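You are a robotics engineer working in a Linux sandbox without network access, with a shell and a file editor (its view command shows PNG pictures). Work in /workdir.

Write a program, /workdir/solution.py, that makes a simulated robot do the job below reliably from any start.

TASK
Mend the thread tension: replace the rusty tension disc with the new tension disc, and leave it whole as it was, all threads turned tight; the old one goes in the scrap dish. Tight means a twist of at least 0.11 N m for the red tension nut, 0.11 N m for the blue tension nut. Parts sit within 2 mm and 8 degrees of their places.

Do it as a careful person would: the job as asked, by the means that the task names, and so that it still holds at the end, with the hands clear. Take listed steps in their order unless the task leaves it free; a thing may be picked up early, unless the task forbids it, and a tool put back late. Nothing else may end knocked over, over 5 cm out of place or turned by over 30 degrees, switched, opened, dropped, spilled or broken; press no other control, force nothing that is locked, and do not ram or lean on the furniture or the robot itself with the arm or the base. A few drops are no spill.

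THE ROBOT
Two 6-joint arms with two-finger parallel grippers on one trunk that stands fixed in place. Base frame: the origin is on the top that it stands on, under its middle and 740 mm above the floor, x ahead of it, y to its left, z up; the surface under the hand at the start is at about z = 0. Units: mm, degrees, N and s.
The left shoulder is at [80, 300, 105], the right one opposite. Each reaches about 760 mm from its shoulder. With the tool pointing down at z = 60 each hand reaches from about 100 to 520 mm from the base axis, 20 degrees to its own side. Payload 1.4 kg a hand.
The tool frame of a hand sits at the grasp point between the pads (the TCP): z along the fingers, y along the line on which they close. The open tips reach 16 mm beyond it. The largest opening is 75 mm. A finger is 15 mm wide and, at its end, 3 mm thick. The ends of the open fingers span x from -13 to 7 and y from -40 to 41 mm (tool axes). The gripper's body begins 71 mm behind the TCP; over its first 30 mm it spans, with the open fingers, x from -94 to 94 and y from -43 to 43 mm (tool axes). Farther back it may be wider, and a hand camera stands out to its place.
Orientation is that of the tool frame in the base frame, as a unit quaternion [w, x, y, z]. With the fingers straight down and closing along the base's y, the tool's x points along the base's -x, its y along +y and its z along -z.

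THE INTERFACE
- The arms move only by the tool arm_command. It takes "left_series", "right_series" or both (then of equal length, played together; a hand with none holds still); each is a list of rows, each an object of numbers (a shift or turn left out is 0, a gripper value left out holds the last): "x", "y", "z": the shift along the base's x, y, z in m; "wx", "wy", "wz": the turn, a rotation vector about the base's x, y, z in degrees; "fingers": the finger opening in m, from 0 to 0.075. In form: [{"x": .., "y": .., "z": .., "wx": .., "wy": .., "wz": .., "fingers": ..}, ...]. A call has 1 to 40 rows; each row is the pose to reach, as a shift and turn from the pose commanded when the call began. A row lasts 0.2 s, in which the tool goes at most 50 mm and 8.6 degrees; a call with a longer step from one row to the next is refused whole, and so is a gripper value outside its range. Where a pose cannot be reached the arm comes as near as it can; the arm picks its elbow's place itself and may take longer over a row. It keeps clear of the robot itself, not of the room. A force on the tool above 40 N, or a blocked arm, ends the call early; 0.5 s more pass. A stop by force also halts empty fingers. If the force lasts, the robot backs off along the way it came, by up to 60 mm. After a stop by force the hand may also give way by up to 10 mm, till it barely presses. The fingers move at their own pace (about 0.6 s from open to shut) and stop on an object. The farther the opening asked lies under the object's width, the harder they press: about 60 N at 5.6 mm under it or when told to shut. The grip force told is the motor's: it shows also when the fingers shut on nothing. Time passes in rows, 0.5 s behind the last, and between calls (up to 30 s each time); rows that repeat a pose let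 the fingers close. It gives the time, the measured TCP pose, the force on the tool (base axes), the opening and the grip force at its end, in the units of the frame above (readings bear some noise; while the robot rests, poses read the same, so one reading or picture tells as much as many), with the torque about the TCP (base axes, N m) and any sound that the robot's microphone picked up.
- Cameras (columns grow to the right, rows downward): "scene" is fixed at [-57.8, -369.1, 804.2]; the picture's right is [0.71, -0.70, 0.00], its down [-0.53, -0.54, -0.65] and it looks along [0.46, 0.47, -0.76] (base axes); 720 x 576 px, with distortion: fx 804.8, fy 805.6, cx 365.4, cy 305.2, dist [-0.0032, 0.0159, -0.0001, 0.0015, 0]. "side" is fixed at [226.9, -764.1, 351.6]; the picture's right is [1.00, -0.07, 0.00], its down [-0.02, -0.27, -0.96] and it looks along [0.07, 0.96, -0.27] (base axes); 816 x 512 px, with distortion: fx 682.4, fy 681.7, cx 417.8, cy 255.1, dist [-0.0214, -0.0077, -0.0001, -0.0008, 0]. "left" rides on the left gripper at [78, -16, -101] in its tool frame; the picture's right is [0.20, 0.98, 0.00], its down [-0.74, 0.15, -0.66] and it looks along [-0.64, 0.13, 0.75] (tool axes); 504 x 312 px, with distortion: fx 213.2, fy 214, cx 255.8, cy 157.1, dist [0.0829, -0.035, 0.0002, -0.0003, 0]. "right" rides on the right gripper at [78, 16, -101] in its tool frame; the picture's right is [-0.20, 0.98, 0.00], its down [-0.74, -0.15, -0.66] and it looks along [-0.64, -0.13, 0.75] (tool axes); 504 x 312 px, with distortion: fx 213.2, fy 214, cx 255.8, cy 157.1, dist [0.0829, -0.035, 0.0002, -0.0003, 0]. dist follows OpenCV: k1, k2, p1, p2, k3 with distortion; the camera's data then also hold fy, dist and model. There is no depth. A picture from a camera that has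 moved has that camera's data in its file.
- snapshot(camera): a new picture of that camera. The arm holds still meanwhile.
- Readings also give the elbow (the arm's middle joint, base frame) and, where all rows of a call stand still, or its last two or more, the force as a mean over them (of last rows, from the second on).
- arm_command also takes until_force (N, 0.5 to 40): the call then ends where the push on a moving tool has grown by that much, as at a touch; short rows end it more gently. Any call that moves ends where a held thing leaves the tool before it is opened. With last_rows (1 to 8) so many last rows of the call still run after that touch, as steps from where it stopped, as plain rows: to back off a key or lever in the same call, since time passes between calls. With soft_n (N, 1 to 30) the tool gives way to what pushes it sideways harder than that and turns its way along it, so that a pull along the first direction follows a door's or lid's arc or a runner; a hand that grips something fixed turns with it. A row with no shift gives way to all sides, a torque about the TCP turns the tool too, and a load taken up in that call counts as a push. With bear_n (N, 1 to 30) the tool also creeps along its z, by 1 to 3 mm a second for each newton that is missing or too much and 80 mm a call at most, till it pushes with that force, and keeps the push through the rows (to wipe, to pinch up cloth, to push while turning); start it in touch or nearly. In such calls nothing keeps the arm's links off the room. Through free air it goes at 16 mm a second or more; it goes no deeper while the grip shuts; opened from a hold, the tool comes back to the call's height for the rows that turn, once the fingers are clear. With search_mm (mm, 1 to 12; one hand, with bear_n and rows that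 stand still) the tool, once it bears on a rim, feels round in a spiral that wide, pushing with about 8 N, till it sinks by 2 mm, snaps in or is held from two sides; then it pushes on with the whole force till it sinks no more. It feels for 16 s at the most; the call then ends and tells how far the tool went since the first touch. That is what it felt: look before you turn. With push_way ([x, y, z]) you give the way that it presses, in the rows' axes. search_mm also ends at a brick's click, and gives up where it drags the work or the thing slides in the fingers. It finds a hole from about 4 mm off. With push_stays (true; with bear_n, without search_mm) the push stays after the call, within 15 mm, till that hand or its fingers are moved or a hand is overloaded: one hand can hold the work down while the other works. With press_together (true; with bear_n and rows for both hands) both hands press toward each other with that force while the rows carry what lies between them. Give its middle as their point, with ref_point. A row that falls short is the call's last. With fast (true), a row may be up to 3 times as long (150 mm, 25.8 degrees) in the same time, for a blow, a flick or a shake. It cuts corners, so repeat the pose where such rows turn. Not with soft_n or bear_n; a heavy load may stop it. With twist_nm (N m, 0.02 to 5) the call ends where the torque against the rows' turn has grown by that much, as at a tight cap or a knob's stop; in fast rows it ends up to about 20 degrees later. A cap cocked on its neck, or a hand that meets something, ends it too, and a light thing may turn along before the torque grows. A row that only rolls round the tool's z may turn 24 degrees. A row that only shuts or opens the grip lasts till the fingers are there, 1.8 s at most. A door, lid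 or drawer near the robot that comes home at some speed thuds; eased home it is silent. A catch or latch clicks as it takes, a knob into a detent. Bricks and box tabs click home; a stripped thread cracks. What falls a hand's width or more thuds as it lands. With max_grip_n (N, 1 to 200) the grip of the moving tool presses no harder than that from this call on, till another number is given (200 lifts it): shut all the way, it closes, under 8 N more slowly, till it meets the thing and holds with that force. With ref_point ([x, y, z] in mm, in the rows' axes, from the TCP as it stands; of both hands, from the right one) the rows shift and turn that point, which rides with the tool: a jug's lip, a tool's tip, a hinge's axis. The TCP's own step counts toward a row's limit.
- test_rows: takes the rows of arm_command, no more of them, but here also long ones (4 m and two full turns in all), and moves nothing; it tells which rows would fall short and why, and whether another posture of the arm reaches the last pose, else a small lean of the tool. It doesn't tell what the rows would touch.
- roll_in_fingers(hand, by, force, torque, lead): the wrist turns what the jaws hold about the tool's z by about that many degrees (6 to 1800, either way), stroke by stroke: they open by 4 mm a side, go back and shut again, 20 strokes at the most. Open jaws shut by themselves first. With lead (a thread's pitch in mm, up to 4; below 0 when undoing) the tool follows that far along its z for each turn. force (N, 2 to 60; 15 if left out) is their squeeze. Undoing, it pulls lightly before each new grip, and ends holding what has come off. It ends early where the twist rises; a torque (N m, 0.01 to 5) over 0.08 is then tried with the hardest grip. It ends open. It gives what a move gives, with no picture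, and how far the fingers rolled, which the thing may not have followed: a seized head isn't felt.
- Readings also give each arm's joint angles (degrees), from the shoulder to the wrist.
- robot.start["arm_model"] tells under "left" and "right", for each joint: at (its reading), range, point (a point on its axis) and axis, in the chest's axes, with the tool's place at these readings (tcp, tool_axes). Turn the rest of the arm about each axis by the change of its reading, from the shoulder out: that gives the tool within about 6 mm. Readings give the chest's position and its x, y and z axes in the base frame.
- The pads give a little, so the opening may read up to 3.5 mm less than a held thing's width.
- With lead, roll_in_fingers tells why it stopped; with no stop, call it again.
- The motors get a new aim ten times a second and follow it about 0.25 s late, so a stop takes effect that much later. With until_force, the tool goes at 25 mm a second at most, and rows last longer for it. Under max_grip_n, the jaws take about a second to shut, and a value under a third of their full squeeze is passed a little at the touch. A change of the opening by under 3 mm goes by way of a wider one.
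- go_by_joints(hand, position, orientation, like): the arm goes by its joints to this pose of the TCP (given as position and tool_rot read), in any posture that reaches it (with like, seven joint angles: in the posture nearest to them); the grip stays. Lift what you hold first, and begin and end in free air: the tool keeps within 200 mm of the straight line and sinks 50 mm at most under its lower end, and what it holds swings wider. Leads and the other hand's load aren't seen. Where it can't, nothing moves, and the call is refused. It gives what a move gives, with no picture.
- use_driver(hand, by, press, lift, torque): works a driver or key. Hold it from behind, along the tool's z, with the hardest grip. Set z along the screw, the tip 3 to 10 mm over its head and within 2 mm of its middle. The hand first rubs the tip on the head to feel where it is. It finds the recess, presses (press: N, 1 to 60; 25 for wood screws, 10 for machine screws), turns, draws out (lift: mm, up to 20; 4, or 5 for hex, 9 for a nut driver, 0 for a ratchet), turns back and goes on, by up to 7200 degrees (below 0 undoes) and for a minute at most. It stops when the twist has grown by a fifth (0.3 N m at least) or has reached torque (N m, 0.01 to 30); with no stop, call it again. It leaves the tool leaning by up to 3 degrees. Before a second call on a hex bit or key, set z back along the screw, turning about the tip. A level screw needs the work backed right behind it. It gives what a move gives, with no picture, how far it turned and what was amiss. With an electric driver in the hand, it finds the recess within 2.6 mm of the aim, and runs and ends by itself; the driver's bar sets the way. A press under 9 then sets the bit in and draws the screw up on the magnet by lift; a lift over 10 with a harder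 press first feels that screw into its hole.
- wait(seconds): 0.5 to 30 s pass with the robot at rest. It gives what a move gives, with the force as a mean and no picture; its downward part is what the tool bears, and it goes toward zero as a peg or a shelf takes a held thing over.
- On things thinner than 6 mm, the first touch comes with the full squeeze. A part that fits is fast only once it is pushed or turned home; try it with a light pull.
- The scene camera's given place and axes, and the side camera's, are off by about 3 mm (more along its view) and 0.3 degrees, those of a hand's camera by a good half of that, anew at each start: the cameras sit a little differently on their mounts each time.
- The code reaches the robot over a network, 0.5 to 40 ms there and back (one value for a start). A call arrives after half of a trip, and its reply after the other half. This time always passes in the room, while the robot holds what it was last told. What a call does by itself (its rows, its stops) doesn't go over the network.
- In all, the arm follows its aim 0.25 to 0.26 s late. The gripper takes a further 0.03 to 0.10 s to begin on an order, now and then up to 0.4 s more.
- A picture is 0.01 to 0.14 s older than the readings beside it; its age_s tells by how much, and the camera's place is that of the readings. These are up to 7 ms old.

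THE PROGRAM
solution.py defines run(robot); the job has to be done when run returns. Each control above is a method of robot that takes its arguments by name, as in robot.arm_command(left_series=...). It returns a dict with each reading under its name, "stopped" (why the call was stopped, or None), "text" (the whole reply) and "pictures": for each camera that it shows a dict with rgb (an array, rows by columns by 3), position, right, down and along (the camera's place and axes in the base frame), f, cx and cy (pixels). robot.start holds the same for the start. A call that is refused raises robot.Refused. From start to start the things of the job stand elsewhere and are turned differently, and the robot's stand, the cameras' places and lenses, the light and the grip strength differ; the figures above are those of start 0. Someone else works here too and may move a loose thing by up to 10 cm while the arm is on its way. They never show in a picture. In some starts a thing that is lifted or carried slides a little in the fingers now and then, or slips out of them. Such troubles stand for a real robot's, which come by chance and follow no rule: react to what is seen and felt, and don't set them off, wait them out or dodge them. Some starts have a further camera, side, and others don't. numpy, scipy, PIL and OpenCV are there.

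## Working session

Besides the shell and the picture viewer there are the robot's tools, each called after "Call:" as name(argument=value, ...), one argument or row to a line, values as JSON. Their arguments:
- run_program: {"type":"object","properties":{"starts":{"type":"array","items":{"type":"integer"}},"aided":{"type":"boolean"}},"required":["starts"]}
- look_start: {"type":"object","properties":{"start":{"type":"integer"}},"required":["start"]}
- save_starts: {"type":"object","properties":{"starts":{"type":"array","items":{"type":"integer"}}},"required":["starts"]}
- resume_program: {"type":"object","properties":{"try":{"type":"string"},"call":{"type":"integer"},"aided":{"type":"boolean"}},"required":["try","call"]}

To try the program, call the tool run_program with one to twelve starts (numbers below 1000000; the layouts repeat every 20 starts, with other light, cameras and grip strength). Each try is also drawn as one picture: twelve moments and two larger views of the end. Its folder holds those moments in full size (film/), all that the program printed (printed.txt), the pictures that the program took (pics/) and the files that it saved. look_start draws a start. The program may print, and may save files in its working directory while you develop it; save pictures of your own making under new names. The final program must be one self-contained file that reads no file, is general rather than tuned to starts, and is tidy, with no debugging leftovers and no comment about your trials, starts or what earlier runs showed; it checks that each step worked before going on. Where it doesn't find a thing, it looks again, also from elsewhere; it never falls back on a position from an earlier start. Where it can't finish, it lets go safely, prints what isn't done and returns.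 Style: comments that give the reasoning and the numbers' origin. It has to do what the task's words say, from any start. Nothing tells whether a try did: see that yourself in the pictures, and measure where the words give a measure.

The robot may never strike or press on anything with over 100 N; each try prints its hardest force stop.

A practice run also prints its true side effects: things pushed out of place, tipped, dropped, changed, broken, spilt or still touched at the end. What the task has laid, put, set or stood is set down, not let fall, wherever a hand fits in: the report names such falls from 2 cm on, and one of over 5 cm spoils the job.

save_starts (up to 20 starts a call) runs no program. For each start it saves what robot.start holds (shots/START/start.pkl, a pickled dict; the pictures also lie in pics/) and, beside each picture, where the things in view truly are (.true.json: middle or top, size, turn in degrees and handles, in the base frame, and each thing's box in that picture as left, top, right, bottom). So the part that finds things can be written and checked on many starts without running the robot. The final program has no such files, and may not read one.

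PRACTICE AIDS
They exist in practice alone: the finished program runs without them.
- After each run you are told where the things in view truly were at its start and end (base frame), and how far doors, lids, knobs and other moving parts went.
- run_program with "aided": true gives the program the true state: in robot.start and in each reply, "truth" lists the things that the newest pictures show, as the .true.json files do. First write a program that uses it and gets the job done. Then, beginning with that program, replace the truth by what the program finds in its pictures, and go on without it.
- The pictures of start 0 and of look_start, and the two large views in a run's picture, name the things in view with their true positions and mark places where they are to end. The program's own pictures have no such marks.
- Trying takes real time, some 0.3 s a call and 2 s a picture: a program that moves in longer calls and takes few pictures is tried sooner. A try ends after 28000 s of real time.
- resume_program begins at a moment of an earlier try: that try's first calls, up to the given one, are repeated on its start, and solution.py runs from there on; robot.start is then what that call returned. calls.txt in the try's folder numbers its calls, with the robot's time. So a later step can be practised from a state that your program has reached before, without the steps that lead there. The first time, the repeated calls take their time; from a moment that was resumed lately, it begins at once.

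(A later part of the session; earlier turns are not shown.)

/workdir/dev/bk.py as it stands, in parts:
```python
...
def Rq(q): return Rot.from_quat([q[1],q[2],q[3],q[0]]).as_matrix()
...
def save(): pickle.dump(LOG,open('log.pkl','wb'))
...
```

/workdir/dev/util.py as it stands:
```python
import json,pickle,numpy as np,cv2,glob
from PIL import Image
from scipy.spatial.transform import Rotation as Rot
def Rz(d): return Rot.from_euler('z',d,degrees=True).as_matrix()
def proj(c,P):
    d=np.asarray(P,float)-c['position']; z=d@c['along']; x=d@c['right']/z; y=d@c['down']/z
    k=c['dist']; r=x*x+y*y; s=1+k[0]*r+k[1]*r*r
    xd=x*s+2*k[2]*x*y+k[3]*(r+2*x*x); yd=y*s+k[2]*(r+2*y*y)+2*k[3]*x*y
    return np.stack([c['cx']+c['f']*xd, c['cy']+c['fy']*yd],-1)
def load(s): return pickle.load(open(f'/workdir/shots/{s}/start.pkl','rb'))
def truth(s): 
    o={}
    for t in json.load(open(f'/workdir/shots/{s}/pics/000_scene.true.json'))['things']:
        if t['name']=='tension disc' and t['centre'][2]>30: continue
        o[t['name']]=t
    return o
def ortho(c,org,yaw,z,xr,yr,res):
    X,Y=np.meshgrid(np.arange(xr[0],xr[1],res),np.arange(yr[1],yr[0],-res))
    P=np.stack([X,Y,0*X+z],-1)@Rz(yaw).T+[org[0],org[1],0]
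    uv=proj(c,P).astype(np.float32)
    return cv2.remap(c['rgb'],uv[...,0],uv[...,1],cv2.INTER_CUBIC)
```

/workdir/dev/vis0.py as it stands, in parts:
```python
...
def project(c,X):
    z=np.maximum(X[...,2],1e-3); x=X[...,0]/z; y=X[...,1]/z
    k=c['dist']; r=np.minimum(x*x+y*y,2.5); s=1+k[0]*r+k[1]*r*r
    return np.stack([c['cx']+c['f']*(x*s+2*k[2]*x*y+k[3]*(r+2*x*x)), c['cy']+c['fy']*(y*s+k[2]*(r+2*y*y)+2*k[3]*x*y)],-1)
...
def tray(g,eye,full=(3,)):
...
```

View /tmp/a.png

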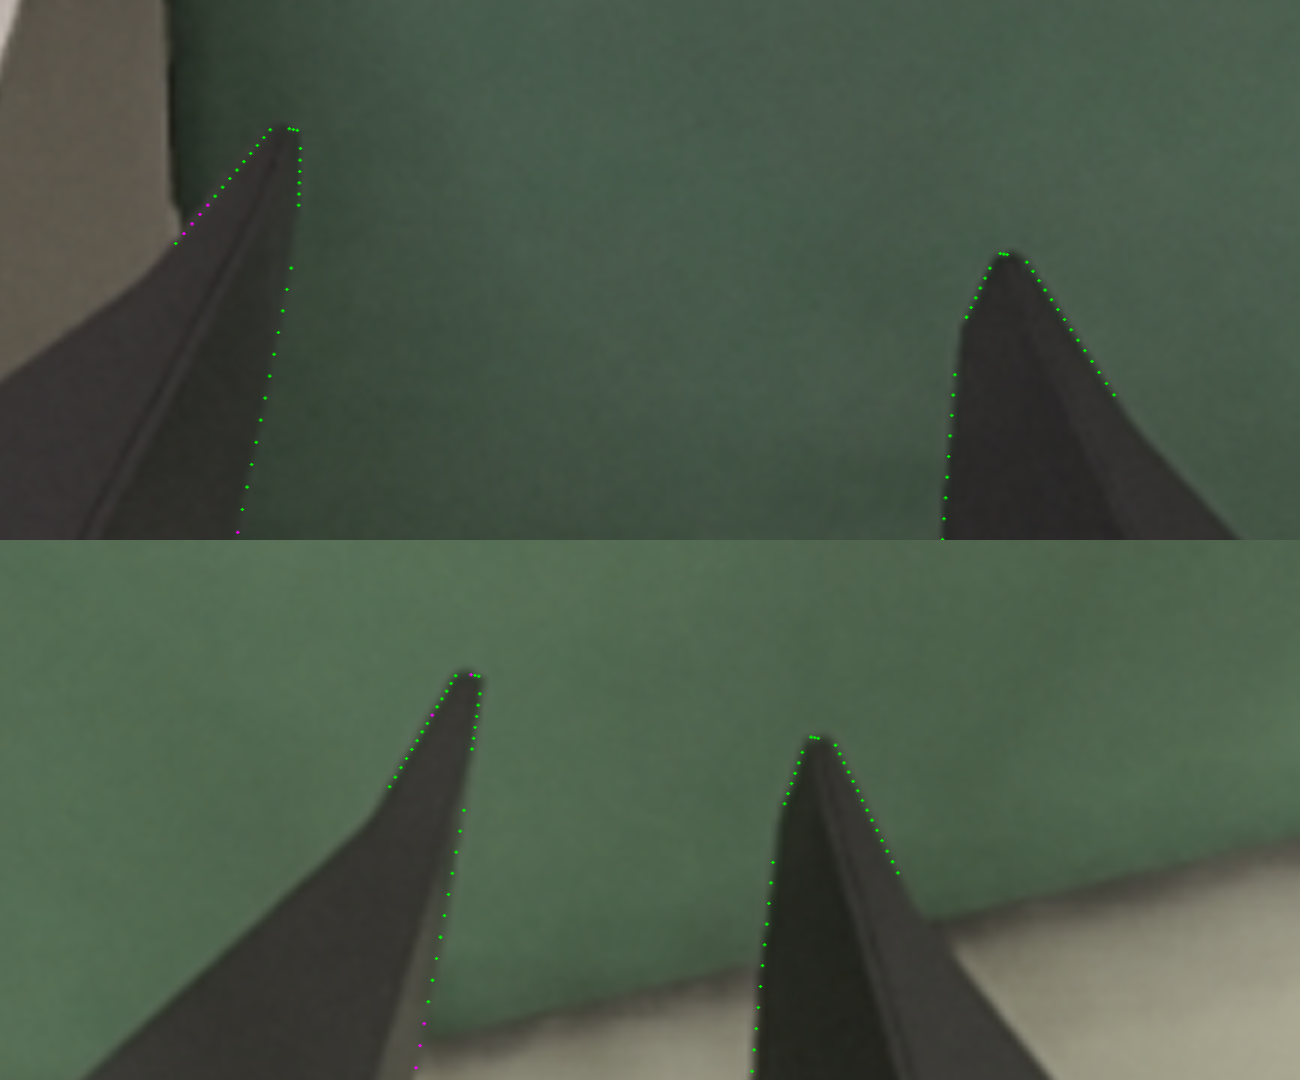

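```bash
cd /workdir; cat > /tmp/t.py <<'E'
import sys; sys.path.insert(0,'/workdir/dev')
from util import *
from bk import Rq
ims=[]
for s in range(20):
    st=load(s); acc=[]
    for cam in('scene','side'):
        c=st['pictures'][cam]; o=ortho(c,(0,0),-90,12,(-550,350),(50,600),2.5).astype(float); acc.append(o)
    m=0
    for o in acc: m=m|((o[...,0]>2*o[...,1])&(o[...,0]>2*o[...,2])&(o[...,0]>40))
    m=cv2.morphologyEx(m.astype(np.uint8),cv2.MORPH_CLOSE,np.ones((5,5)))
    n,l,stt,cen=cv2.connectedComponentsWithStats(m); k=1+np.argmax(stt[1:,4]); x,y=600-cen[k][1]*2.5,550-cen[k][0]*2.5
    print(s,round(x),round(y),stt[k,4]*6.25,'r',round(np.hypot(x-60,y-300)))
lg=pickle.load(open('runs/004_start13/log.pkl','rb'))
print([t for e in lg if e[0]=='snap' for t in e[4]['truth'] if 'dish' in t['name']][:1])
lg=pickle.load(open('runs/003_start13/log.pkl','rb'))
for e in lg[:50]:
    if e[0]=='go': last=e[4]
    if e[0]=='snap':
        c=e[4]['pictures']['left']; Rt=Rq(last['left_tool_rot']); print((Rt.T@(c['position']-last['left_position'])).round(1),(c['position']-last['left_position']-Rt@[77.73,-16.25,-101.82]).round(1),last['chest position'])
E
python3 /tmp/t.py
```

```text
0 326 -141 16868.75 r 515
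1 283 -251 18556.25 r 594
2 330 -133 18043.75 r 510
3 237 -192 12918.75 r 523
4 293 145 16425.0 r 280
5 275 -94 14918.75 r 448
6 272 -142 17481.25 r 491
7 356 -55 19600.0 r 462
8 277 -112 17031.25 r 466
9 336 -152 17281.25 r 530
10 327 53 16168.75 r 364
11 339 -183 17875.0 r 558
12 292 -187 13400.0 r 540
13 272 -199 14512.5 r 542
14 336 -215 18893.75 r 584
15 347 -138 12637.5 r 524
16 282 -103 16662.5 r 460
17 280 -193 16850.0 r 540
18 225 -143 10731.25 r 473
19 228 -186 17231.25 r 514
[]
[  77.5  -16.7 -101.4] [ 0.2 -0.5 -0.4] [0.1, -0.0, 104.9]
[  77.7  -16.6 -101.9] [ 0.  -0.4  0. ] [0.1, -0.0, 104.9]
[  77.6  -16.8 -102. ] [ 0.1 -0.6  0.1] [0.1, -0.0, 104.9]
[  76.9  -16.8 -101.9] [ 0.4 -0.9  0.1] [0.1, -0.0, 104.9]
[  77.5  -16.4 -101.7] [ 0.1 -0.2 -0.1] [0.1, -0.0, 104.9]
[  77.5  -16.3 -102. ] [ 0.2 -0.2  0.2] [0.1, -0.0, 104.9]
[  78.2  -16.6 -101.9] [-0.2 -0.5  0. ] [0.1, -0.0, 104.9]
[  77.4  -16.6 -101.7] [ 0.3 -0.3 -0.1] [0.1, -0.0, 104.9]
[  77.1  -16.3 -102.2] [ 0.2 -0.6  0.4] [0.1, -0.0, 104.9]
[  77.8  -16.8 -102. ] [-0.  -0.6  0.2] [0.1, -0.0, 104.9]
[  76.7  -16.6 -101.7] [ 0.5 -0.8  0.4] [0.1, -0.0, 104.9]
[  77.2  -16.8 -101.8] [ 0.2 -0.7 -0. ] [0.1, -0.0, 104.9]
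[  77.   -16.6 -102.3] [ 0.2 -0.8  0.5] [0.1, -0.0, 104.9]
[  76.9  -16.3 -101.9] [ 0.5 -0.7  0.1] [0.1, -0.0, 104.9]
[  77.3  -16.6 -101.9] [ 0.3 -0.5  0.1] [0.1, -0.0, 104.9]
[  77.6  -16.8 -101.5] [ 0.2 -0.5 -0.3] [0.1, -0.0, 104.9]
[  77.9  -16.6 -102.1] [-0.1 -0.3  0.3] [0.1, -0.0, 104.9]
[  77.5  -16.7 -101.9] [ 0.1 -0.5  0. ] [0.1, -0.0, 104.9]
[  77.3  -16.7 -101.7] [-0.3 -0.5 -0.2] [0.1, -0.0, 104.9]
[  77.   -15.8 -102.1] [ 0.2 -0.9  0.2] [0.1, -0.0, 104.9]
[  76.9  -16.5 -101.5] [ 0.4 -0.9 -0.1] [0.1, -0.0, 104.9]
[  76.8  -17.  -101.9] [ 0.5 -0.9  0.5] [0.1, -0.0, 104.9]
[  77.5  -16.7 -102. ] [-0.2 -0.4  0.2] [0.1, -0.0, 104.9]
[  77.3  -16.5 -101.9] [ 0.1 -0.5  0. ] [0.1, -0.0, 104.9]
```

```bash
cd /workdir; cat >> dev/fing.py <<'E'
E
cat > /tmp/t.py <<'E'
import sys; sys.path.insert(0,'/workdir/dev')
from util import *
from vis0 import *
R0=Rot.from_rotvec([-0.59934314,-0.4879543,1.30418227]).as_matrix(); t0=np.array([77.73,-16.25,-101.82])
lg=pickle.load(open('runs/004_start13/log.pkl','rb'))
pics=[e[4]['pictures']['left'] for e in lg if e[0]=='snap' and e[1]=='left']
t=t0+[-1.17,.92,-1.74]
ims=[]
for c,o in zip(pics,(75,55,35,20)):
    im=c['rgb'].copy()
    for s in(-1,1):
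        for poly in ([(6,0,15),(-4,0,15),(7,3,14),(7,6.5,-8),(-29,0,-12)],[(7,6.5,-8),(-29,0,-12),(-48,0,-40),(10,0,-55),(12,38,-45),(12,38,-66),(-20,38,-45)]):
            P=np.array(poly,float); P[:,1]=s*(P[:,1]+o/2)
            cv2.polylines(im,[cv2.convexHull(project(c,(P-t)@R0).astype(np.int32))],True,(255,255,0))
    ims.append(im)
Image.fromarray(np.vstack([np.hstack(ims[:2]),np.hstack(ims[2:])])).resize((1512,936)).save('/tmp/a.png')
E
python3 /tmp/t.py
```

```text
(no output)
```

View /tmp/a.png

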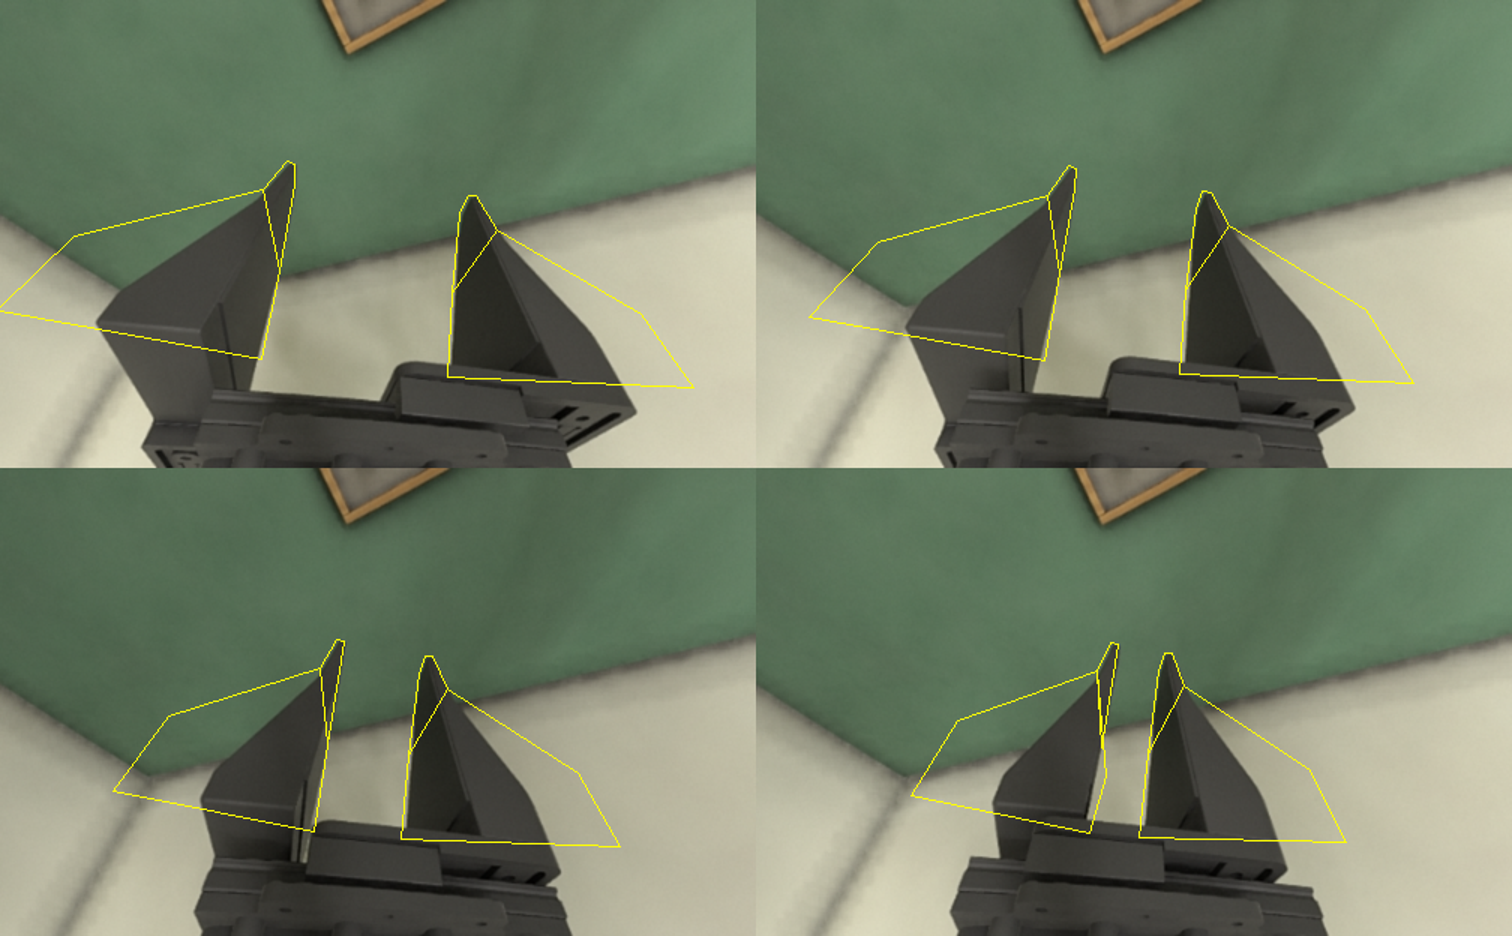

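```bash
mkdir -p /workdir/src; cd /workdir; cat > src/a_base.py <<'E'
import cv2
import numpy as np
from scipy.spatial.transform import Rotation

# ---------------------------------------------------------------- geometry

UP = np.array([0.0, 0.0, 1.0])


class Trouble(Exception):
    """A step did not work, and trying it again did not help."""


def turn(vector):
    """Rotation matrix of a rotation vector in degrees."""
    return cv2.Rodrigues(np.radians(np.asarray(vector, float)))[0]


def turn_of(matrix):
    """Rotation vector, in degrees, of a rotation matrix."""
    return Rotation.from_matrix(matrix).as_rotvec(degrees=True)


def upright(yaw):
    """Tool axes with the fingers down and the camera looking out along yaw."""
    return turn(yaw * UP) @ np.diag([-1.0, 1.0, -1.0])


def heading(vector):
    return float(np.degrees(np.arctan2(vector[1], vector[0])))


def length(vector):
    return float(np.linalg.norm(vector))

E
cat > src/b_vision.py <<'E'

# ---------------------------------------------------------------- outlines
# An outline is a row of points on a thing's silhouette, each with its tangent
# and its outward direction. Sizes were measured in calibrated pictures, as the
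# edges appear there (rounded corners make them a little smaller than drawn).

# Weights of R, G and B that make the inside of an outline the brighter side.
BRIGHT, DARK = (0.33, 0.34, 0.33), (0, -1, 0)
RED, BLUE = (1, -1, 0), (-1, 0, 1)
WOOD, NOT_WOOD = (1, 0, -1), (-1, 0, 1)
WOOD_ON_GREEN, GREY_ON_GREEN = (1, -0.5, -0.5), (0.5, -1, 0.5)

# Block frame: x from the red post to the blue one, origin on the table.
RED_POST, BLUE_POST = np.array([-45.0, 0.0]), np.array([45.0, 0.0])
RED_DOT, BLUE_DOT = np.array([-45.0, -28.0]), np.array([45.0, -28.0])
DOT_Z, NUT_Z = 29.3, 101.0
# Tray frame: two rows of four pegs, 60 mm by 70 mm apart.
PEGS = [np.array([x, y]) for y in (-35.0, 35.0) for x in (-90.0, -30.0, 30.0, 90.0)]
TIP = 15.05                  # the fingers' flat ends, along the tool's z


def circle(centre, radius, count):
    angle = (np.arange(count) + 0.5) * 2 * np.pi / count
    out = np.c_[np.cos(angle), np.sin(angle)]
    return centre + radius * out, out


def rectangle(half_x, half_y, corner, rounded=False):
    """Points about 4 mm apart; sharp corners are left out."""
    points, outs = [], []
    along_x = np.linspace(-1, 1, int(half_x / 2)) * (half_x - corner - 1)
    along_y = np.linspace(-1, 1, int(half_y / 2)) * (half_y - corner - 1)
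    for side in (1, -1):
        points += [(x, side * half_y) for x in along_x] + [(side * half_x, y) for y in along_y]
        outs += [(0, side)] * len(along_x) + [(side, 0)] * len(along_y)
    if rounded:
        arc, out = circle(np.zeros(2), corner, 24)
        points += list(arc + np.sign(out) * [half_x - corner, half_y - corner])
        outs += list(out)
    return np.array(points, float), np.array(outs, float)


def prism(shape, near_z, far_z, eye):
    """Seen from above, an upright prism ends at its foot on the near side, at its top beyond."""
    points, out = shape
    near = ((eye[:2] - points) * out).sum(1) > 0
    zero = np.zeros(len(points))
    return (np.c_[points, np.where(near, near_z, far_z)],
            np.c_[-out[:, 1], out[:, 0], zero], np.c_[out, zero])


def flanks(centre, radius, low, high, eye, count):
    """The two upright silhouette lines of a cylinder."""
    to_eye = eye[:2] - centre
    spread = np.arccos(min(1.0, radius / length(to_eye)))
    angle = np.repeat(np.arctan2(to_eye[1], to_eye[0]) + np.array([spread, -spread]), count)
    out = np.c_[np.cos(angle), np.sin(angle), 0 * angle]
    z = np.tile(low + (high - low) * (np.arange(count) + 0.5) / count, 2)
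    return np.c_[centre + radius * out[:, :2], z], np.tile(UP, (2 * count, 1)), out


def in_line_of_sight(points, eye, centre, radius, low, high):
    """Which points have this upright cylinder before or behind them."""
    ray = eye - points
    ends = np.sort(np.clip((np.array([[low], [high]]) - points[:, 2]) / ray[:, 2], -1e3, 1), 0)
    nearest = ((centre - points[:, :2]) * ray[:, :2]).sum(1) / (ray[:, :2] ** 2).sum(1)
    along = np.clip(nearest, ends[0], ends[1])[:, None]
    return np.linalg.norm(points[:, :2] + along * ray[:, :2] - centre, axis=1) < radius


class Outlines:
    """All outline points of a thing that are clear of its own other bodies."""

    def __init__(self, lines, bodies, eye):
        # lines: (kind, colour weights, outline, index of the body it belongs to)
        counts = [len(line[2][0]) for line in lines]
        points, tangents, outs = (np.vstack([line[2][i] for line in lines]) for i in range(3))
        kinds, weights, owners = (np.repeat([line[i] for line in lines], counts, 0) for i in (0, 1, 3))
        clear = np.ones(len(points), bool)
        for index, body in enumerate(bodies):
            clear &= (owners == index) | ~in_line_of_sight(points, eye, *body)
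        self.points, self.tangents, self.outs = points[clear], tangents[clear], outs[clear]
        self.kinds, self.weights = kinds[clear], weights[clear]


def block_outlines(eye, red_nut_on):
    lines = [("plate", BRIGHT, prism(rectangle(87.9, 37.85, 12.3, True), 22.0, 28.0, eye), -1),
             ("base", GREY_ON_GREEN, prism(rectangle(97.9, 49.05, 3), 0.7, 22.0, eye), -1)]
    bodies = []
    for post, dot, colour in ((RED_POST, RED_DOT, RED), (BLUE_POST, BLUE_DOT, BLUE)):
        lines.append(("dot", colour, prism(circle(dot, 4.62, 20), DOT_Z, DOT_Z, eye), -1))
        # The stack, the wire thread guide behind it, and the nut.
        bodies += [(post, 17.5, 28, 75), (post, 12, 75, 93), (post + [0, 30], 5, 28, 58),
                   (post, 13.5, 92, 107)]
        if red_nut_on or colour is BLUE:
            own = len(bodies) - 1
            lines += [("nut", colour, prism(circle(post, 12.04, 36), 95.9, 105.7, eye), own),
                      ("nut", colour, flanks(post, 12.04, 95.9, 105.7, eye, 3), own)]
    return Outlines(lines, bodies, eye)


def tray_outlines(eye, taken):
    lines = [("rim", WOOD_ON_GREEN, prism(rectangle(124.85, 69.95, 3), 0.7, 9.05, eye), -1),
             ("floor", NOT_WOOD, prism(rectangle(120.35, 65.25, 8), 9.05, 6.35, eye), -1)]
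    bodies = []
    for index, peg in enumerate(PEGS):
        own = len(bodies)
        bodies.append((peg, 9, 6, 20))
        if index in taken:
            bodies.append((peg, 17.5, 19, 20 + max(12, taken[index])))
            continue
        bodies.append((peg, 3.8, 20, 32))
        lines += [("peg", WOOD, prism(circle(peg, 7.4, 20), 6.35, 19.25, eye), own),
                  ("peg", WOOD, flanks(peg, 7.4, 6.35, 19.25, eye, 4), own),
                  ("pin", WOOD, prism(circle(peg, 2.23, 10), 19.25, 30.3, eye), own + 1)]
    return Outlines(lines, bodies, eye)


def finger_outlines(opening):
    """Tool frame. Per edge: its ends (y counted from the pad), points, outward direction."""
    edges = [((-28.79, 0.82, -12), (-8.39, 0.09, 11), 14, (-0.8, 0, 0.6)),
             ((-3, 0.25, TIP), (4, 0.25, TIP), 6, (0, 0, 1)),
             ((6.07, 0.6, TIP), (6.07, 1.4, TIP), 3, (0.7, 0, 0.7)),
             ((6.8, 2.9, 13), (6.9, 6.56, -8), 14, (0, 1, 0))]
    lines = []
    for mirror in np.array([[1, 1, 1], [1, -1, 1]]):
        for first, last, count, out in edges:
            points = (np.linspace(first, last, count) + [0, opening / 2, 0]) * mirror
            tangent = (points[-1] - points[0]) / length(points[-1] - points[0])
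            outline = points, np.tile(tangent, (count, 1)), np.tile(out * mirror, (count, 1))
            lines.append(("finger", DARK, outline, -1))
    return Outlines(lines, [], None)


def finger_hulls(opening):
    """Corners of the convex pieces of the two fingers, in the tool frame."""
    pieces = ([(6, 0, 15), (-4, 0, 15), (7, 3, 14), (7, 6.5, -8), (-29, 0, -12)],
              [(7, 6.5, -8), (-29, 0, -12), (-50, 0, -42), (10, 0, -72), (10, 22, -50), (10, 23, -72)])
    return [(np.array(piece) + [0, opening / 2, 0]) * [1, side, 1]
            for piece in pieces for side in (1, -1)]


# ---------------------------------------------------------------- pictures

class Picture:
    """A picture of the hand's camera, with its colour cast taken out."""

    def __init__(self, data):
        self.data = data
        rgb = data["rgb"].astype(np.float32)
        # The gripper's body is neutral grey and always fills the bottom middle.
        grey = np.median(rgb[285:305, 170:290].reshape(-1, 3), 0)
        self.rgb = rgb * (grey.mean() / grey)
        self.height, self.width = rgb.shape[:2]
        self.covered = np.zeros(rgb.shape[:2], np.uint8)
        self.covered[240:, 90:440] = 1

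    def pixels(self, points):
        """Pixels of points given in the camera's axes."""
        k1, k2, p1, p2 = self.data["dist"][:4]
        depth = np.maximum(points[..., 2], 1e-3)
        x, y = points[..., 0] / depth, points[..., 1] / depth
        r2 = np.minimum(x * x + y * y, 2.5)       # the lens model holds only inside the picture
        scale = 1 + k1 * r2 + k2 * r2 * r2
        u = x * scale + 2 * p1 * x * y + p2 * (r2 + 2 * x * x)
        v = y * scale + p1 * (r2 + 2 * y * y) + 2 * p2 * x * y
        return np.stack([self.data["cx"] + self.data["f"] * u, self.data["cy"] + self.data["fy"] * v], -1)

    def on_plane(self, pixel, camera, z):
        """Where a pixel's ray meets the level plane z."""
        data = self.data
        lens = np.array([[data["f"], 0, data["cx"]], [0, data["fy"], data["cy"]], [0, 0, 1]])
        flat = cv2.undistortPoints(np.array([[pixel]], float), lens, np.array(data["dist"]))[0, 0]
        eye, axes = camera
        ray = axes @ np.r_[flat, 1]
        return eye + ray * (z - eye[2]) / min(ray[2], -1e-3)

    def cover(self, points):
        """Mark the hull of these points (camera axes) as hiding what lies behind."""
        hull = cv2.convexHull(np.round(self.pixels(points)).astype(np.int32))
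        cv2.fillConvexPoly(self.covered, hull, 1)
        cv2.polylines(self.covered, [hull], True, 1, 7)

    def shows(self, points, pixels, behind_fingers=True):
        u, v = pixels[..., 0], pixels[..., 1]
        inside = ((points[..., 2] > 20) & (u > 4) & (u < self.width - 5) & (v > 4) & (v < self.height - 5))
        if behind_fingers:
            inside &= self.covered[np.clip(v, 0, self.height - 1).astype(int),
                                   np.clip(u, 0, self.width - 1).astype(int)] == 0
        return inside

    def sample(self, pixels, image=None):
        pixels = np.clip(pixels, -10, 1000).astype(np.float32)
        return cv2.remap(self.rgb if image is None else image, pixels[..., 0], pixels[..., 1],
                         cv2.INTER_LINEAR, borderMode=cv2.BORDER_REPLICATE)

    def mask(self, colour):
        """Pixels of one of the job's plain colours, by ratios that shading leaves alone."""
        r, g, b = np.moveaxis(cv2.GaussianBlur(self.rgb, (0, 0), 0.8), -1, 0) + 5
        found = {"red": (r > 1.9 * g) & (r > 1.9 * b) & (g < 1.35 * b),
                 "blue": (b > 1.4 * r) & (b > 1.2 * g),
                 "wood": (r > 1.4 * b) & (r - g > 0.25 * (r - b)) & (r - g < 0.65 * (r - b)),
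                 "green": (g > 1.12 * r) & (g > 1.08 * b)}[colour]
        return (found & (self.covered == 0)).astype(np.uint8)

    def from_above(self, image, camera, z, grid):
        """An image laid onto the plane z at the grid's x and y; zero where it shows nothing."""
        eye, axes = camera
        points = (np.dstack([grid, np.full(grid.shape[:2], z)]) - eye) @ axes
        pixels = self.pixels(points)
        return self.sample(pixels, image.astype(np.float32)) * self.shows(points, pixels)

    def edges(self, outlines, camera, reach, behind_fingers=True):
        """Seek each outline point's edge along its normal, up to reach pixels either way.

        Gives which points are in view, the edges' pixels, the normals, and the
        steps in colour (zero where there is no edge).
        """
        eye, axes = camera
        points = (outlines.points - eye) @ axes
        pixels = self.pixels(points)
        along = self.pixels(points + 0.1 * outlines.tangents @ axes) - pixels
        along /= np.maximum(np.linalg.norm(along, axis=1), 1e-9)[:, None]
        normals = np.c_[along[:, 1], -along[:, 0]]
        outward = self.pixels(points + 0.1 * outlines.outs @ axes) - pixels
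        normals *= np.sign((normals * outward).sum(1))[:, None]
        seen = self.shows(points, pixels, behind_fingers)

        steps = np.arange(-reach - 2, reach + 2.01, 0.5)
        line = pixels[:, None] + steps[None, :, None] * normals[:, None]
        colours = sum(self.sample(line + side * along[:, None]) for side in (-0.8, 0, 0.8)) / 3
        value = (colours * outlines.weights[:, None]).sum(-1)
        drop = (value[:, :-4] + value[:, 1:-3] - value[:, 3:-1] - value[:, 4:]) / 2
        steps = steps[2:-2]
        nearness = 1 - 0.3 * (steps[1:-1] / (reach + 1)) ** 2
        best, rows = np.argmax(drop[:, 1:-1] * nearness, 1) + 1, np.arange(len(drop))
        before, peak, after = (drop[rows, best + i] for i in (-1, 0, 1))
        bend = np.minimum(before - 2 * peak + after, -1e-6)
        offsets = steps[best] + 0.5 * np.clip(0.5 * (before - after) / bend, -1, 1)
        found = seen & (peak > 5) & (peak >= before) & (peak >= after)     # grain stays under 5
        return seen, pixels + offsets[:, None] * normals, normals, peak * found


# ---------------------------------------------------------------- first guesses

CELL = 2.5
TABLE_GRID = np.dstack(np.meshgrid(np.arange(0, 560, CELL), np.arange(-420, 620, CELL), indexing="ij"))


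def guess_block(picture, camera):
    """Poses (x, y, yaw) that put a red and a blue blob on the nuts or the dots, best first."""
    marks = {}
    for colour, post, dot in (("red", RED_POST, RED_DOT), ("blue", BLUE_POST, BLUE_DOT)):
        marks[colour] = []
        _, _, stats, centres = cv2.connectedComponentsWithStats(picture.mask(colour))
        for area, centre in zip(stats[1:, 4], centres[1:]):
            for own, z, face in ((post, NUT_Z, 560.0), (dot, DOT_Z, 55.0)):      # mm^2 seen aslant
                place = picture.on_plane(centre, camera, z)
                depth = (place - camera[0]) @ camera[1][:, 2]
                misfit = abs(np.log(area * (depth / picture.data["f"]) ** 2 / face))
                if misfit < 1 and area > 8:
                    marks[colour].append((own, place[:2], misfit))
    guesses = []
    for red_own, red, red_misfit in marks["red"]:
        for blue_own, blue, blue_misfit in marks["blue"]:
            stretch = abs(length(blue - red) - length(blue_own - red_own))
            if stretch < 20:             # a camera 6 degrees off stretches the pair that much
                yaw = heading(blue - red) - heading(blue_own - red_own)
                middle = (red + blue) / 2 - turn(yaw * UP)[:2, :2] @ (red_own + blue_own) / 2
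                misfit = stretch / 10 + red_misfit + blue_misfit + 2 * (red_own[1] != blue_own[1])
                guesses.append((misfit, np.r_[middle, (yaw + 270) % 360 - 270]))
    return [pose for _, pose in sorted(guesses, key=lambda guess: guess[0])[:4]]


def guess_tray(picture, camera):
    """Poses that lay the rim and pegs on wood colour, and the floor on no table green."""
    wood = cv2.GaussianBlur(picture.from_above(picture.mask("wood"), camera, 11, TABLE_GRID), (0, 0), 1.5)
    green = picture.from_above(picture.mask("green"), camera, 11, TABLE_GRID)
    if wood.sum() * CELL ** 2 < 1200:           # less than a third of the rim
        return []
    span = np.arange(-150, 151, CELL)
    patch = np.dstack(np.meshgrid(span, span, indexing="ij"))
    guesses = []
    for yaw in range(-180, 0, 4):               # the tray looks the same after half a turn
        own = patch @ turn(yaw * UP)[:2, :2]
        edge = np.maximum(np.abs(own[..., 0]) - 122, np.abs(own[..., 1]) - 67)
        pegs = np.min([np.linalg.norm(own - peg, axis=-1) for peg in PEGS], 0)
        wooden = ((np.abs(edge) < 5) | (pegs < 10)).astype(np.float32)
        score = (cv2.filter2D(wood, -1, wooden, borderType=cv2.BORDER_CONSTANT)
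                 - 0.3 * cv2.filter2D(green, -1, (edge < -6).astype(np.float32), borderType=cv2.BORDER_CONSTANT))
        best = np.unravel_index(np.argmax(score), score.shape)
        guesses.append((-score[best], np.r_[TABLE_GRID[best], yaw]))
    return [pose for _, pose in sorted(guesses, key=lambda guess: guess[0])[:3]]

E
cat > src/c_arm.py <<'E'

# ---------------------------------------------------------------- the arm, as its motors read it

# Half the width of each joint's friction band in degrees, from stepping it to and fro.
FRICTION = np.array([0.3, 0.7, 0.45, 0.45, 0.35, 0.4])
# A dying shake, in friction bands, leaves every joint in the middle of its band.
SHAKE = (0, 2.4, -2.1, 1.8, -1.5, 1.2, -0.9, 0.6, -0.3, 0)


class Arm:
    """Kinematics and rows of one arm."""

    def __init__(self, robot, side):
        self.robot, self.side = robot, side
        model = robot.start["arm_model"][side]
        self.real = [i for i, (low, high) in enumerate(model["range"]) if high > low]
        chest, axes = np.array(robot.start["chest position"]), np.array(robot.start["chest axes"])
        self.home = np.array(model["at"])[self.real]
        self.limits = np.array(model["range"])[self.real]
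        self.points = np.array(model["point"])[self.real] @ axes + chest
        self.axes = np.array(model["axis"])[self.real] @ axes
        self.axes /= np.linalg.norm(self.axes, axis=1)[:, None]
        self.home_pose = (np.array(model["tcp"]) @ axes + chest,
                          Rotation.from_matrix(axes.T @ np.array(model["tool_axes"]).T).as_matrix())
        self.take(robot.start)
        self.aim = self.joints.copy()          # where the arm would rest without friction

    def forward(self, joints):
        """TCP, tool axes, and the Jacobian (mm and degrees per degree)."""
        rotation, shift, points, axes = np.eye(3), np.zeros(3), [], []
        for point, axis, angle in zip(self.points, self.axes, joints - self.home):
            points.append(rotation @ point + shift)
            axes.append(rotation @ axis)
            step = turn(axis * angle)
            shift = shift + rotation @ (point - step @ point)
            rotation = rotation @ step
        tcp, axes = rotation @ self.home_pose[0] + shift, np.array(axes)
        jacobian = np.vstack([np.radians(np.cross(axes, tcp - np.array(points))).T, axes.T])
        return tcp, rotation @ self.home_pose[1], jacobian

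    def inverse(self, tcp, tool, near):
        """Joint angles for a pose, or None if it is too far away."""
        joints = np.array(near, float)
        for _ in range(50):
            place, axes, jacobian = self.forward(joints)
            error = np.r_[tcp - place, turn_of(tool @ axes.T)]
            if np.abs(error).max() < 0.005:
                return joints
            step = np.linalg.solve(jacobian.T @ jacobian + 1e-4 * np.eye(6), jacobian.T @ error)
            joints += step * min(1, 15 / np.abs(step).max())
        return None

    def take(self, reply):
        """Keep a reply's readings. The TCP reads finer than the joints, so they come from it."""
        self.reply = reply
        w, x, y, z = reply[self.side + "_tool_rot"]
        coarse = np.array(reply[self.side + "_joint angles"])[self.real]
        place, axes, jacobian = self.forward(coarse)
        error = np.r_[reply[self.side + "_position"] - place,
                      turn_of(Rotation.from_quat([x, y, z, w]).as_matrix() @ axes.T)]
        self.joints = coarse + np.linalg.solve(jacobian.T @ jacobian + 1e-3 * np.eye(6), jacobian.T @ error)
        self.opening = reply[self.side + "_opening"]
        self.grip = reply[self.side + "_finger_force"]
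        self.force = np.array(reply[self.side + "_wrist_force"])

    def play(self, path, opening=None, **options):
        """Go through joint angles, one set a row. False if a call ended early."""
        for first in range(0, len(path), 40):
            origin, origin_axes, _ = self.forward(self.aim)
            rows = []
            for joints in path[first:first + 40]:
                tcp, axes, _ = self.forward(joints)
                values = np.r_[(tcp - origin) / 1000, turn_of(axes @ origin_axes.T)]
                rows.append(dict(zip(("x", "y", "z", "wx", "wy", "wz"), map(float, values))))
                if opening is not None:
                    rows[-1]["fingers"] = float(opening) / 1000
            self.take(self.robot.arm_command(**{self.side + "_series": rows}, **options))
            if self.reply["stopped"] or any("out of reach" in key for key in self.reply):
                self.aim = self.joints.copy()
                return False
            self.aim = np.array(joints)
        return True

    def swing(self, joints, **options):
        """Turn all joints evenly to these angles, 3 degrees a row (under 35 mm at full stretch)."""
        count = int(np.abs(joints - self.aim).max() / 3) + 1
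        return self.play(list(np.linspace(self.aim, joints, count + 1)[1:]), **options)

E
cat > src/d_hand.py <<'E'

# ---------------------------------------------------------------- the hand, where it truly is

# The left camera on its mount, in the tool frame (task sheet, to more digits from the pictures' data).
MOUNT_PLACE = np.array([77.73, -16.25, -101.82])
MOUNT_AXES = turn([-34.340, -27.958, 74.724])

# The filter's state: what the joints' readings are off by, how three joints sag under the arm's
# weight, a shift and turn of the tool that these do not explain, the camera's seat on its mount,
# and x, y and yaw of the block and of the tray.
OFFSET, SAG, REST, SEAT = slice(0, 6), slice(6, 9), slice(9, 15), slice(15, 21)
PLACE = {"block": slice(21, 24), "tray": slice(24, 27)}
REST_SPREAD = np.array([0.7] * 3 + [0.25] * 3)      # mm, degrees: left over when many views are fitted
SPREAD = np.r_[2, 1.5, 1.5, 3, 3, 2, [0.7] * 3, REST_SPREAD, [1.5] * 3, [0.15] * 3, [30, 30, 15] * 2]
EDGE_NOISE = 0.45            # pixels: three times an edge's scatter, as neighbours err alike


class Hand:
    """The left hand. A Kalman filter over its pictures tells where it and the things truly are."""

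    def __init__(self, robot):
        self.robot, self.arm = robot, Arm(robot, "left")
        self.state = np.zeros(len(SPREAD))
        self.state[SAG] = -0.8, -0.3, -0.3
        self.covariance = np.diag(SPREAD ** 2)
        self.last_view = self.arm.joints
        self.known = set()           # things whose place the state holds
        self.red_nut_on = True
        self.taken = {}              # peg: height of what lies on it
        self.load = None             # corners of the held part, in the tool frame

    # -- poses

    def bend(self, joints, state):
        """True minus read joint angles. A joint's share in lifting the TCP stands for its load."""
        bend = state[OFFSET].copy()
        bend[1:4] += state[SAG] * self.arm.forward(joints)[2][2, 1:4] / 5
        return bend

    def pose(self, state=None, joints=None):
        state = self.state if state is None else state
        joints = self.arm.joints if joints is None else joints
        tcp, tool, _ = self.arm.forward(joints + self.bend(joints, state))
        return tcp + state[REST][:3], turn(state[REST][3:]) @ tool

    def joints_for(self, tcp, tool, near=None):
        """Read joint angles for a true pose. Where the wrist would come within 3 degrees of its
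        end, or the elbow would straighten, the tool leans outward about the fingertips instead."""
        near = self.arm.aim if near is None else near
        rest = self.state[REST]
        tips = tcp + TIP * tool[:, 2] - rest[:3]
        outward = np.cross(tips - self.arm.points[0], UP)
        for lean in np.r_[0:12:0.5, 12:70:2]:
            leaning = turn(lean * outward / length(outward)) @ turn(-rest[3:]) @ tool
            joints = self.arm.inverse(tips - TIP * leaning[:, 2], leaning, near)
            if joints is not None:
                joints = joints - self.bend(joints - self.bend(joints, self.state), self.state)
                margin = np.minimum(joints - self.arm.limits[:, 0], self.arm.limits[:, 1] - joints)
                if margin.min() > 3 and margin[2] > 20:
                    return joints
        raise Trouble("a place is out of the arm's reach")

    def mount(self, state=None):
        seat = (self.state if state is None else state)[SEAT]
        return MOUNT_PLACE + seat[:3], MOUNT_AXES @ turn(seat[3:])

    def camera(self, frame=None, state=None):
        """The camera's place and axes: in the base frame, a thing's, or that of the "fingers"."""
        state = self.state if state is None else state
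        eye, axes = self.mount(state)
        if frame == "fingers":
            return eye, axes
        tcp, tool = self.pose(state)
        eye, axes = tcp + tool @ eye, tool @ axes
        if frame is None:
            return eye, axes
        x, y, yaw = state[PLACE[frame]]
        back = turn(-yaw * UP)
        return back @ (eye - [x, y, 0]), back @ axes

    def point(self, thing, own, z):
        """A point of the block or the tray, in the base frame."""
        x, y, yaw = self.state[PLACE[thing]]
        return turn(yaw * UP) @ np.r_[own, z] + [x, y, 0]

    # -- looking

    def snap(self):
        picture = Picture(self.robot.snapshot(camera="left")["pictures"]["left"])
        eye, axes = self.mount()
        for hull in finger_hulls(self.arm.opening) + ([] if self.load is None else [self.load]):
            picture.cover((hull - eye) @ axes)
        # The unexplained rest is new after some 25 degrees of travel, and a little so at every view.
        keep = 0.96 * np.exp(-length(self.arm.joints - self.last_view) / 25)
        self.last_view = self.arm.joints
        self.state[REST] *= keep
        self.covariance[REST] *= keep
        self.covariance[:, REST] *= keep
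        self.covariance[REST, REST] += np.diag((1 - keep ** 2) * REST_SPREAD ** 2)
        return picture

    def outlines(self, thing, eye):
        if thing == "fingers":
            return finger_outlines(self.arm.opening)
        return block_outlines(eye, self.red_nut_on) if thing == "block" else tray_outlines(eye, self.taken)

    def fit(self, picture, thing, prior, covariance, reaches):
        """Pull a thing's outlines onto the picture's edges.

        Gives the share of its visible points that then lie on an edge, how many
        those are, and the new state and covariance.
        """
        state, size = prior.copy(), len(prior)
        certainty = np.linalg.inv(covariance)
        for reach in reaches:
            eye, axes = self.camera(thing, state)
            moved = [self.camera(thing, state + step) for step in 0.01 * np.eye(size)]
            camera_by_state = np.array([np.r_[(e - eye) @ axes, np.radians(turn_of(axes.T @ a))]
                                        for e, a in moved]).T / 0.01
            outlines = self.outlines(thing, eye)
            seen, edges, normals, steps = picture.edges(outlines, (eye, axes), reach, thing != "fingers")
            found = steps > 0
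            if found.sum() < 30:
                return 0.0, 0, prior, covariance
            points, normals = (outlines.points[found] - eye) @ axes, normals[found]
            pixels = picture.pixels(points)
            gaps = ((edges[found] - pixels) * normals).sum(1)
            slope = np.stack([((picture.pixels(points + step) - pixels) * normals).sum(1) / 0.01
                              for step in 0.01 * np.eye(3)], 1)
            # Blur fattens or thins each kind of outline by some 0.2 pixels: one more unknown each.
            kinds = outlines.kinds[found][:, None] == np.unique(outlines.kinds[found])
            design = np.c_[np.c_[-slope, np.cross(slope, points)] @ camera_by_state, kinds]
            pull = np.r_[certainty @ (prior - state), np.zeros(kinds.shape[1])]
            left = gaps
            for scale in reach / np.array([2, 4, 6, 8]) + 0.1:       # stray edges count ever less
                weights = np.minimum(steps[found] / 20, 1) ** 2 / (1 + (left / scale) ** 2) / EDGE_NOISE ** 2
                normal = design.T @ (design * weights[:, None])
                normal[:size, :size] += certainty
                normal[size:, size:] += np.eye(kinds.shape[1]) / 0.2 ** 2
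                change = np.linalg.solve(normal, design.T @ (weights * gaps) + pull)
                left = gaps - design @ change
            state = state + change[:size]
        on_edge = int((np.abs(left) < 0.8).sum())
        return on_edge / seen.sum(), on_edge, state, np.linalg.inv(normal)[:size, :size]

    def track(self, picture, thing):
        """Update the state from a thing that is about where it was. False if it is not."""
        share, count, state, covariance = self.fit(picture, thing, self.state, self.covariance, (7, 4, 2, 2))
        if share < 0.65 or count < 45:
            return False
        self.state, self.covariance = state, covariance
        return True

    def recognise(self, picture, thing):
        """Find a thing anywhere in the picture."""
        place = PLACE[thing]
        covariance = self.covariance.copy()
        covariance[place], covariance[:, place] = 0, 0
        covariance[place, place] = np.diag(SPREAD[place] ** 2)
        for guess in (guess_block if thing == "block" else guess_tray)(picture, self.camera()):
            prior = self.state.copy()
            prior[place] = guess
            share, count, state, after = self.fit(picture, thing, prior, covariance, (12, 10, 8, 6, 4, 3, 2, 2))
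            if share > 0.72 and count > 140:
                self.state, self.covariance = state, after
                self.known.add(thing)
                return True
        return False

    # -- moving

    def line(self, tcp, tool, step):
        """Joint angles along the straight way to a pose, at most step mm and 7 degrees a row."""
        origin, origin_tool = self.pose(joints=self.arm.aim)
        swing = turn_of(tool @ origin_tool.T)
        count = int(max(length(tcp - origin) / step, length(swing) / 7)) + 1
        path = [self.arm.aim]
        for share in np.arange(1, count + 1) / count:
            path.append(self.joints_for(origin + share * (tcp - origin), turn(share * swing) @ origin_tool, path[-1]))
        return path[1:]

    def go(self, tcp, tool, step=30, **options):
        return self.arm.play(self.line(tcp, tool, step), **options)

    def ease(self, tcp, tool, step=2.0, **options):
        """A slow straight move. A tremor as wide as the friction keeps all joints moving, so that
        the tool stays on the line and a held part does not stick on its post."""
        path = [joints + 1.2 * (-1) ** i * FRICTION for i, joints in enumerate(self.line(tcp, tool, step))]
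        end, sign = self.joints_for(tcp, tool), (-1) ** len(path)
        return self.arm.play(path + [end + sign * share * FRICTION for share in SHAKE[5:]], **options)

    def shake(self, tcp, tool, trust=0.7, **options):
        """Come to rest at a pose nearby, in free air, and learn where the arm's aim really is."""
        path = self.line(tcp, tool, 10)
        done = self.arm.play(path[:-1] + [path[-1] + share * FRICTION for share in SHAKE], **options)
        self.arm.aim = self.arm.aim + trust * (self.arm.joints - self.arm.aim)
        return done

    def set_fingers(self, opening, **options):
        self.arm.play([self.arm.aim], opening=opening, **options)

E
cat > dev/dbg.py <<'E'

# ---- development only
import pickle, time as _time
LOG=[]
np.set_printoptions(linewidth=200,suppress=True,precision=2)
class Spy:
    def __init__(s,r): s.r=r; s.start=r.start; s.Refused=r.Refused; s.n=0; s.truth=r.start.get('truth')
    def __getattr__(s,k):
        f=getattr(s.r,k)
        def g(**kw):
            out=f(**kw); s.n+=1
            if 'pictures' in out and out['pictures']: s.truth=out.get('truth')
            if k not in('arm_command','snapshot') or out['stopped'] or any('reach' in x for x in out):
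                print('   >>',s.n,k,{a:b for a,b in kw.items() if 'series' not in a},'|',' ; '.join(l for l in out['text'].split('\n') if not l.startswith(('right_','chest','left_elbow','left_joint','left_tool','left_pos','left joints'))))
            else:
                ex=[l for l in out['text'].split('\n') if not l.startswith(('right_','chest','left_','left joints','clock','taken'))]
                if ex: print('   >>',s.n,ex)
            return out
        return g
_fit=Hand.fit
def fit(s,picture,thing,prior,cov,reaches):
    r=_fit(s,picture,thing,prior,cov,reaches)
    d=s.pose(r[2])[0]-s.pose(prior)[0]
    if thing!='fingers': d=d-np.r_[(r[2]-prior)[PLACE[thing]][:2],0]
    if VERB or r[0]<.7: print(f'     fit#{s.robot.n} {thing} share {r[0]:.2f} n {r[1]} shift',d)
    return r
Hand.fit=fit
VERB=True
_snap=Hand.snap
def snap(s):
    p=_snap(s)
    LOG.append(dict(n=s.robot.n,data=p.data,state=s.state.copy(),cov=s.covariance.copy(),joints=s.arm.joints.copy(),opening=s.arm.opening,truth=s.robot.truth,load=s.load,taken=dict(s.taken),nut=s.red_nut_on))
    return p
Hand.snap=snap
def save(): pickle.dump(LOG,open('log.pkl','wb'))
def tr(h,*names):
    for t in h.robot.truth or []:
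        if any(n in t['name'] for n in names): print('     true',t['name'],t['centre'],t['foot_top_z'],'tilt',t['tilt'],'yaw',t['yaw'])
def where(h,thing,own,lab=''):
    p,R=h.pose(); tip=p+TIP*R[:,2]
    d=R.T@(tip-h.point(thing,own,tip[2]))
    print(f'  #{h.robot.n} {lab} tip off (tool xy)',d[:2],'z %.2f'%tip[2],'tilt',turn_of(R@upright(heading(-R[:,0])).T)[:2],'open',h.arm.opening,h.arm.grip,'F',h.arm.force,'lag',p-h.pose(joints=h.arm.aim)[0])
    return tip
def dump(h,name='hand.pkl'): pickle.dump((h.state,h.covariance,h.known,h.taken,h.red_nut_on),open(name,'wb'))
E
cat > dev/e4.py <<'E'
def survey(h):
    h.track(h.snap(),'fingers'); 
    for r,az,yaw in((220,-40,-40),(220,0,0),(220,-70,-70),(300,-50,-20),(140,0,0),(140,-40,-40),(300,0,0)):
        h.go(np.array([60+r*np.cos(np.radians(az)),300+r*np.sin(np.radians(az)),165]),upright(yaw))
        pic=h.snap()
        for thing in('block','tray'):
            if thing in h.known: h.track(pic,thing)
            else: h.recognise(pic,thing)
        if len(h.known)==2: break
    print(h.state)
def run(robot):
    robot=Spy(robot); h=Hand(robot)
    h.go(np.array([330,300,160.]),upright(0))
    survey(h); tr(h,'block','tension disc')
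    h.set_fingers(40); h.track(h.snap(),'fingers'); print(h.state[SEAT])
    h.set_fingers(0)
    yaw=h.state[PLACE['block']][2]+70
    def probe(thing,own,z,yaw):
        R=upright(yaw); P=lambda z:h.point(thing,own,z+TIP)
        h.go(P(120),R); h.go(P(z+12),R)
        for i in range(2): h.shake(P(z+4),R); h.track(h.snap(),thing); where(h,thing,own)
        for d in(1.5,0,-2,-4,-7):
            h.ease(P(z+d),R); h.track(h.snap(),thing); where(h,thing,own,f'probe {z} {d}')
        h.go(P(z+12),R);h.go(P(120),R)
    probe('block',RED_POST,107,yaw)
    probe('block',np.array([0,-10.]),28,yaw)
    h.taken={3:4}
    yaw=h.state[PLACE['tray']][2]+90
    probe('tray',PEGS[6],31,yaw)
    probe('tray',np.array([0,0.]),6,yaw)
    probe('tray',np.array([0,95.]),0,yaw)
    print(h.state)
    save()
E
cat src/[a-d]_*.py dev/dbg.py dev/e4.py > solution.py
```

```text
(no output)
```

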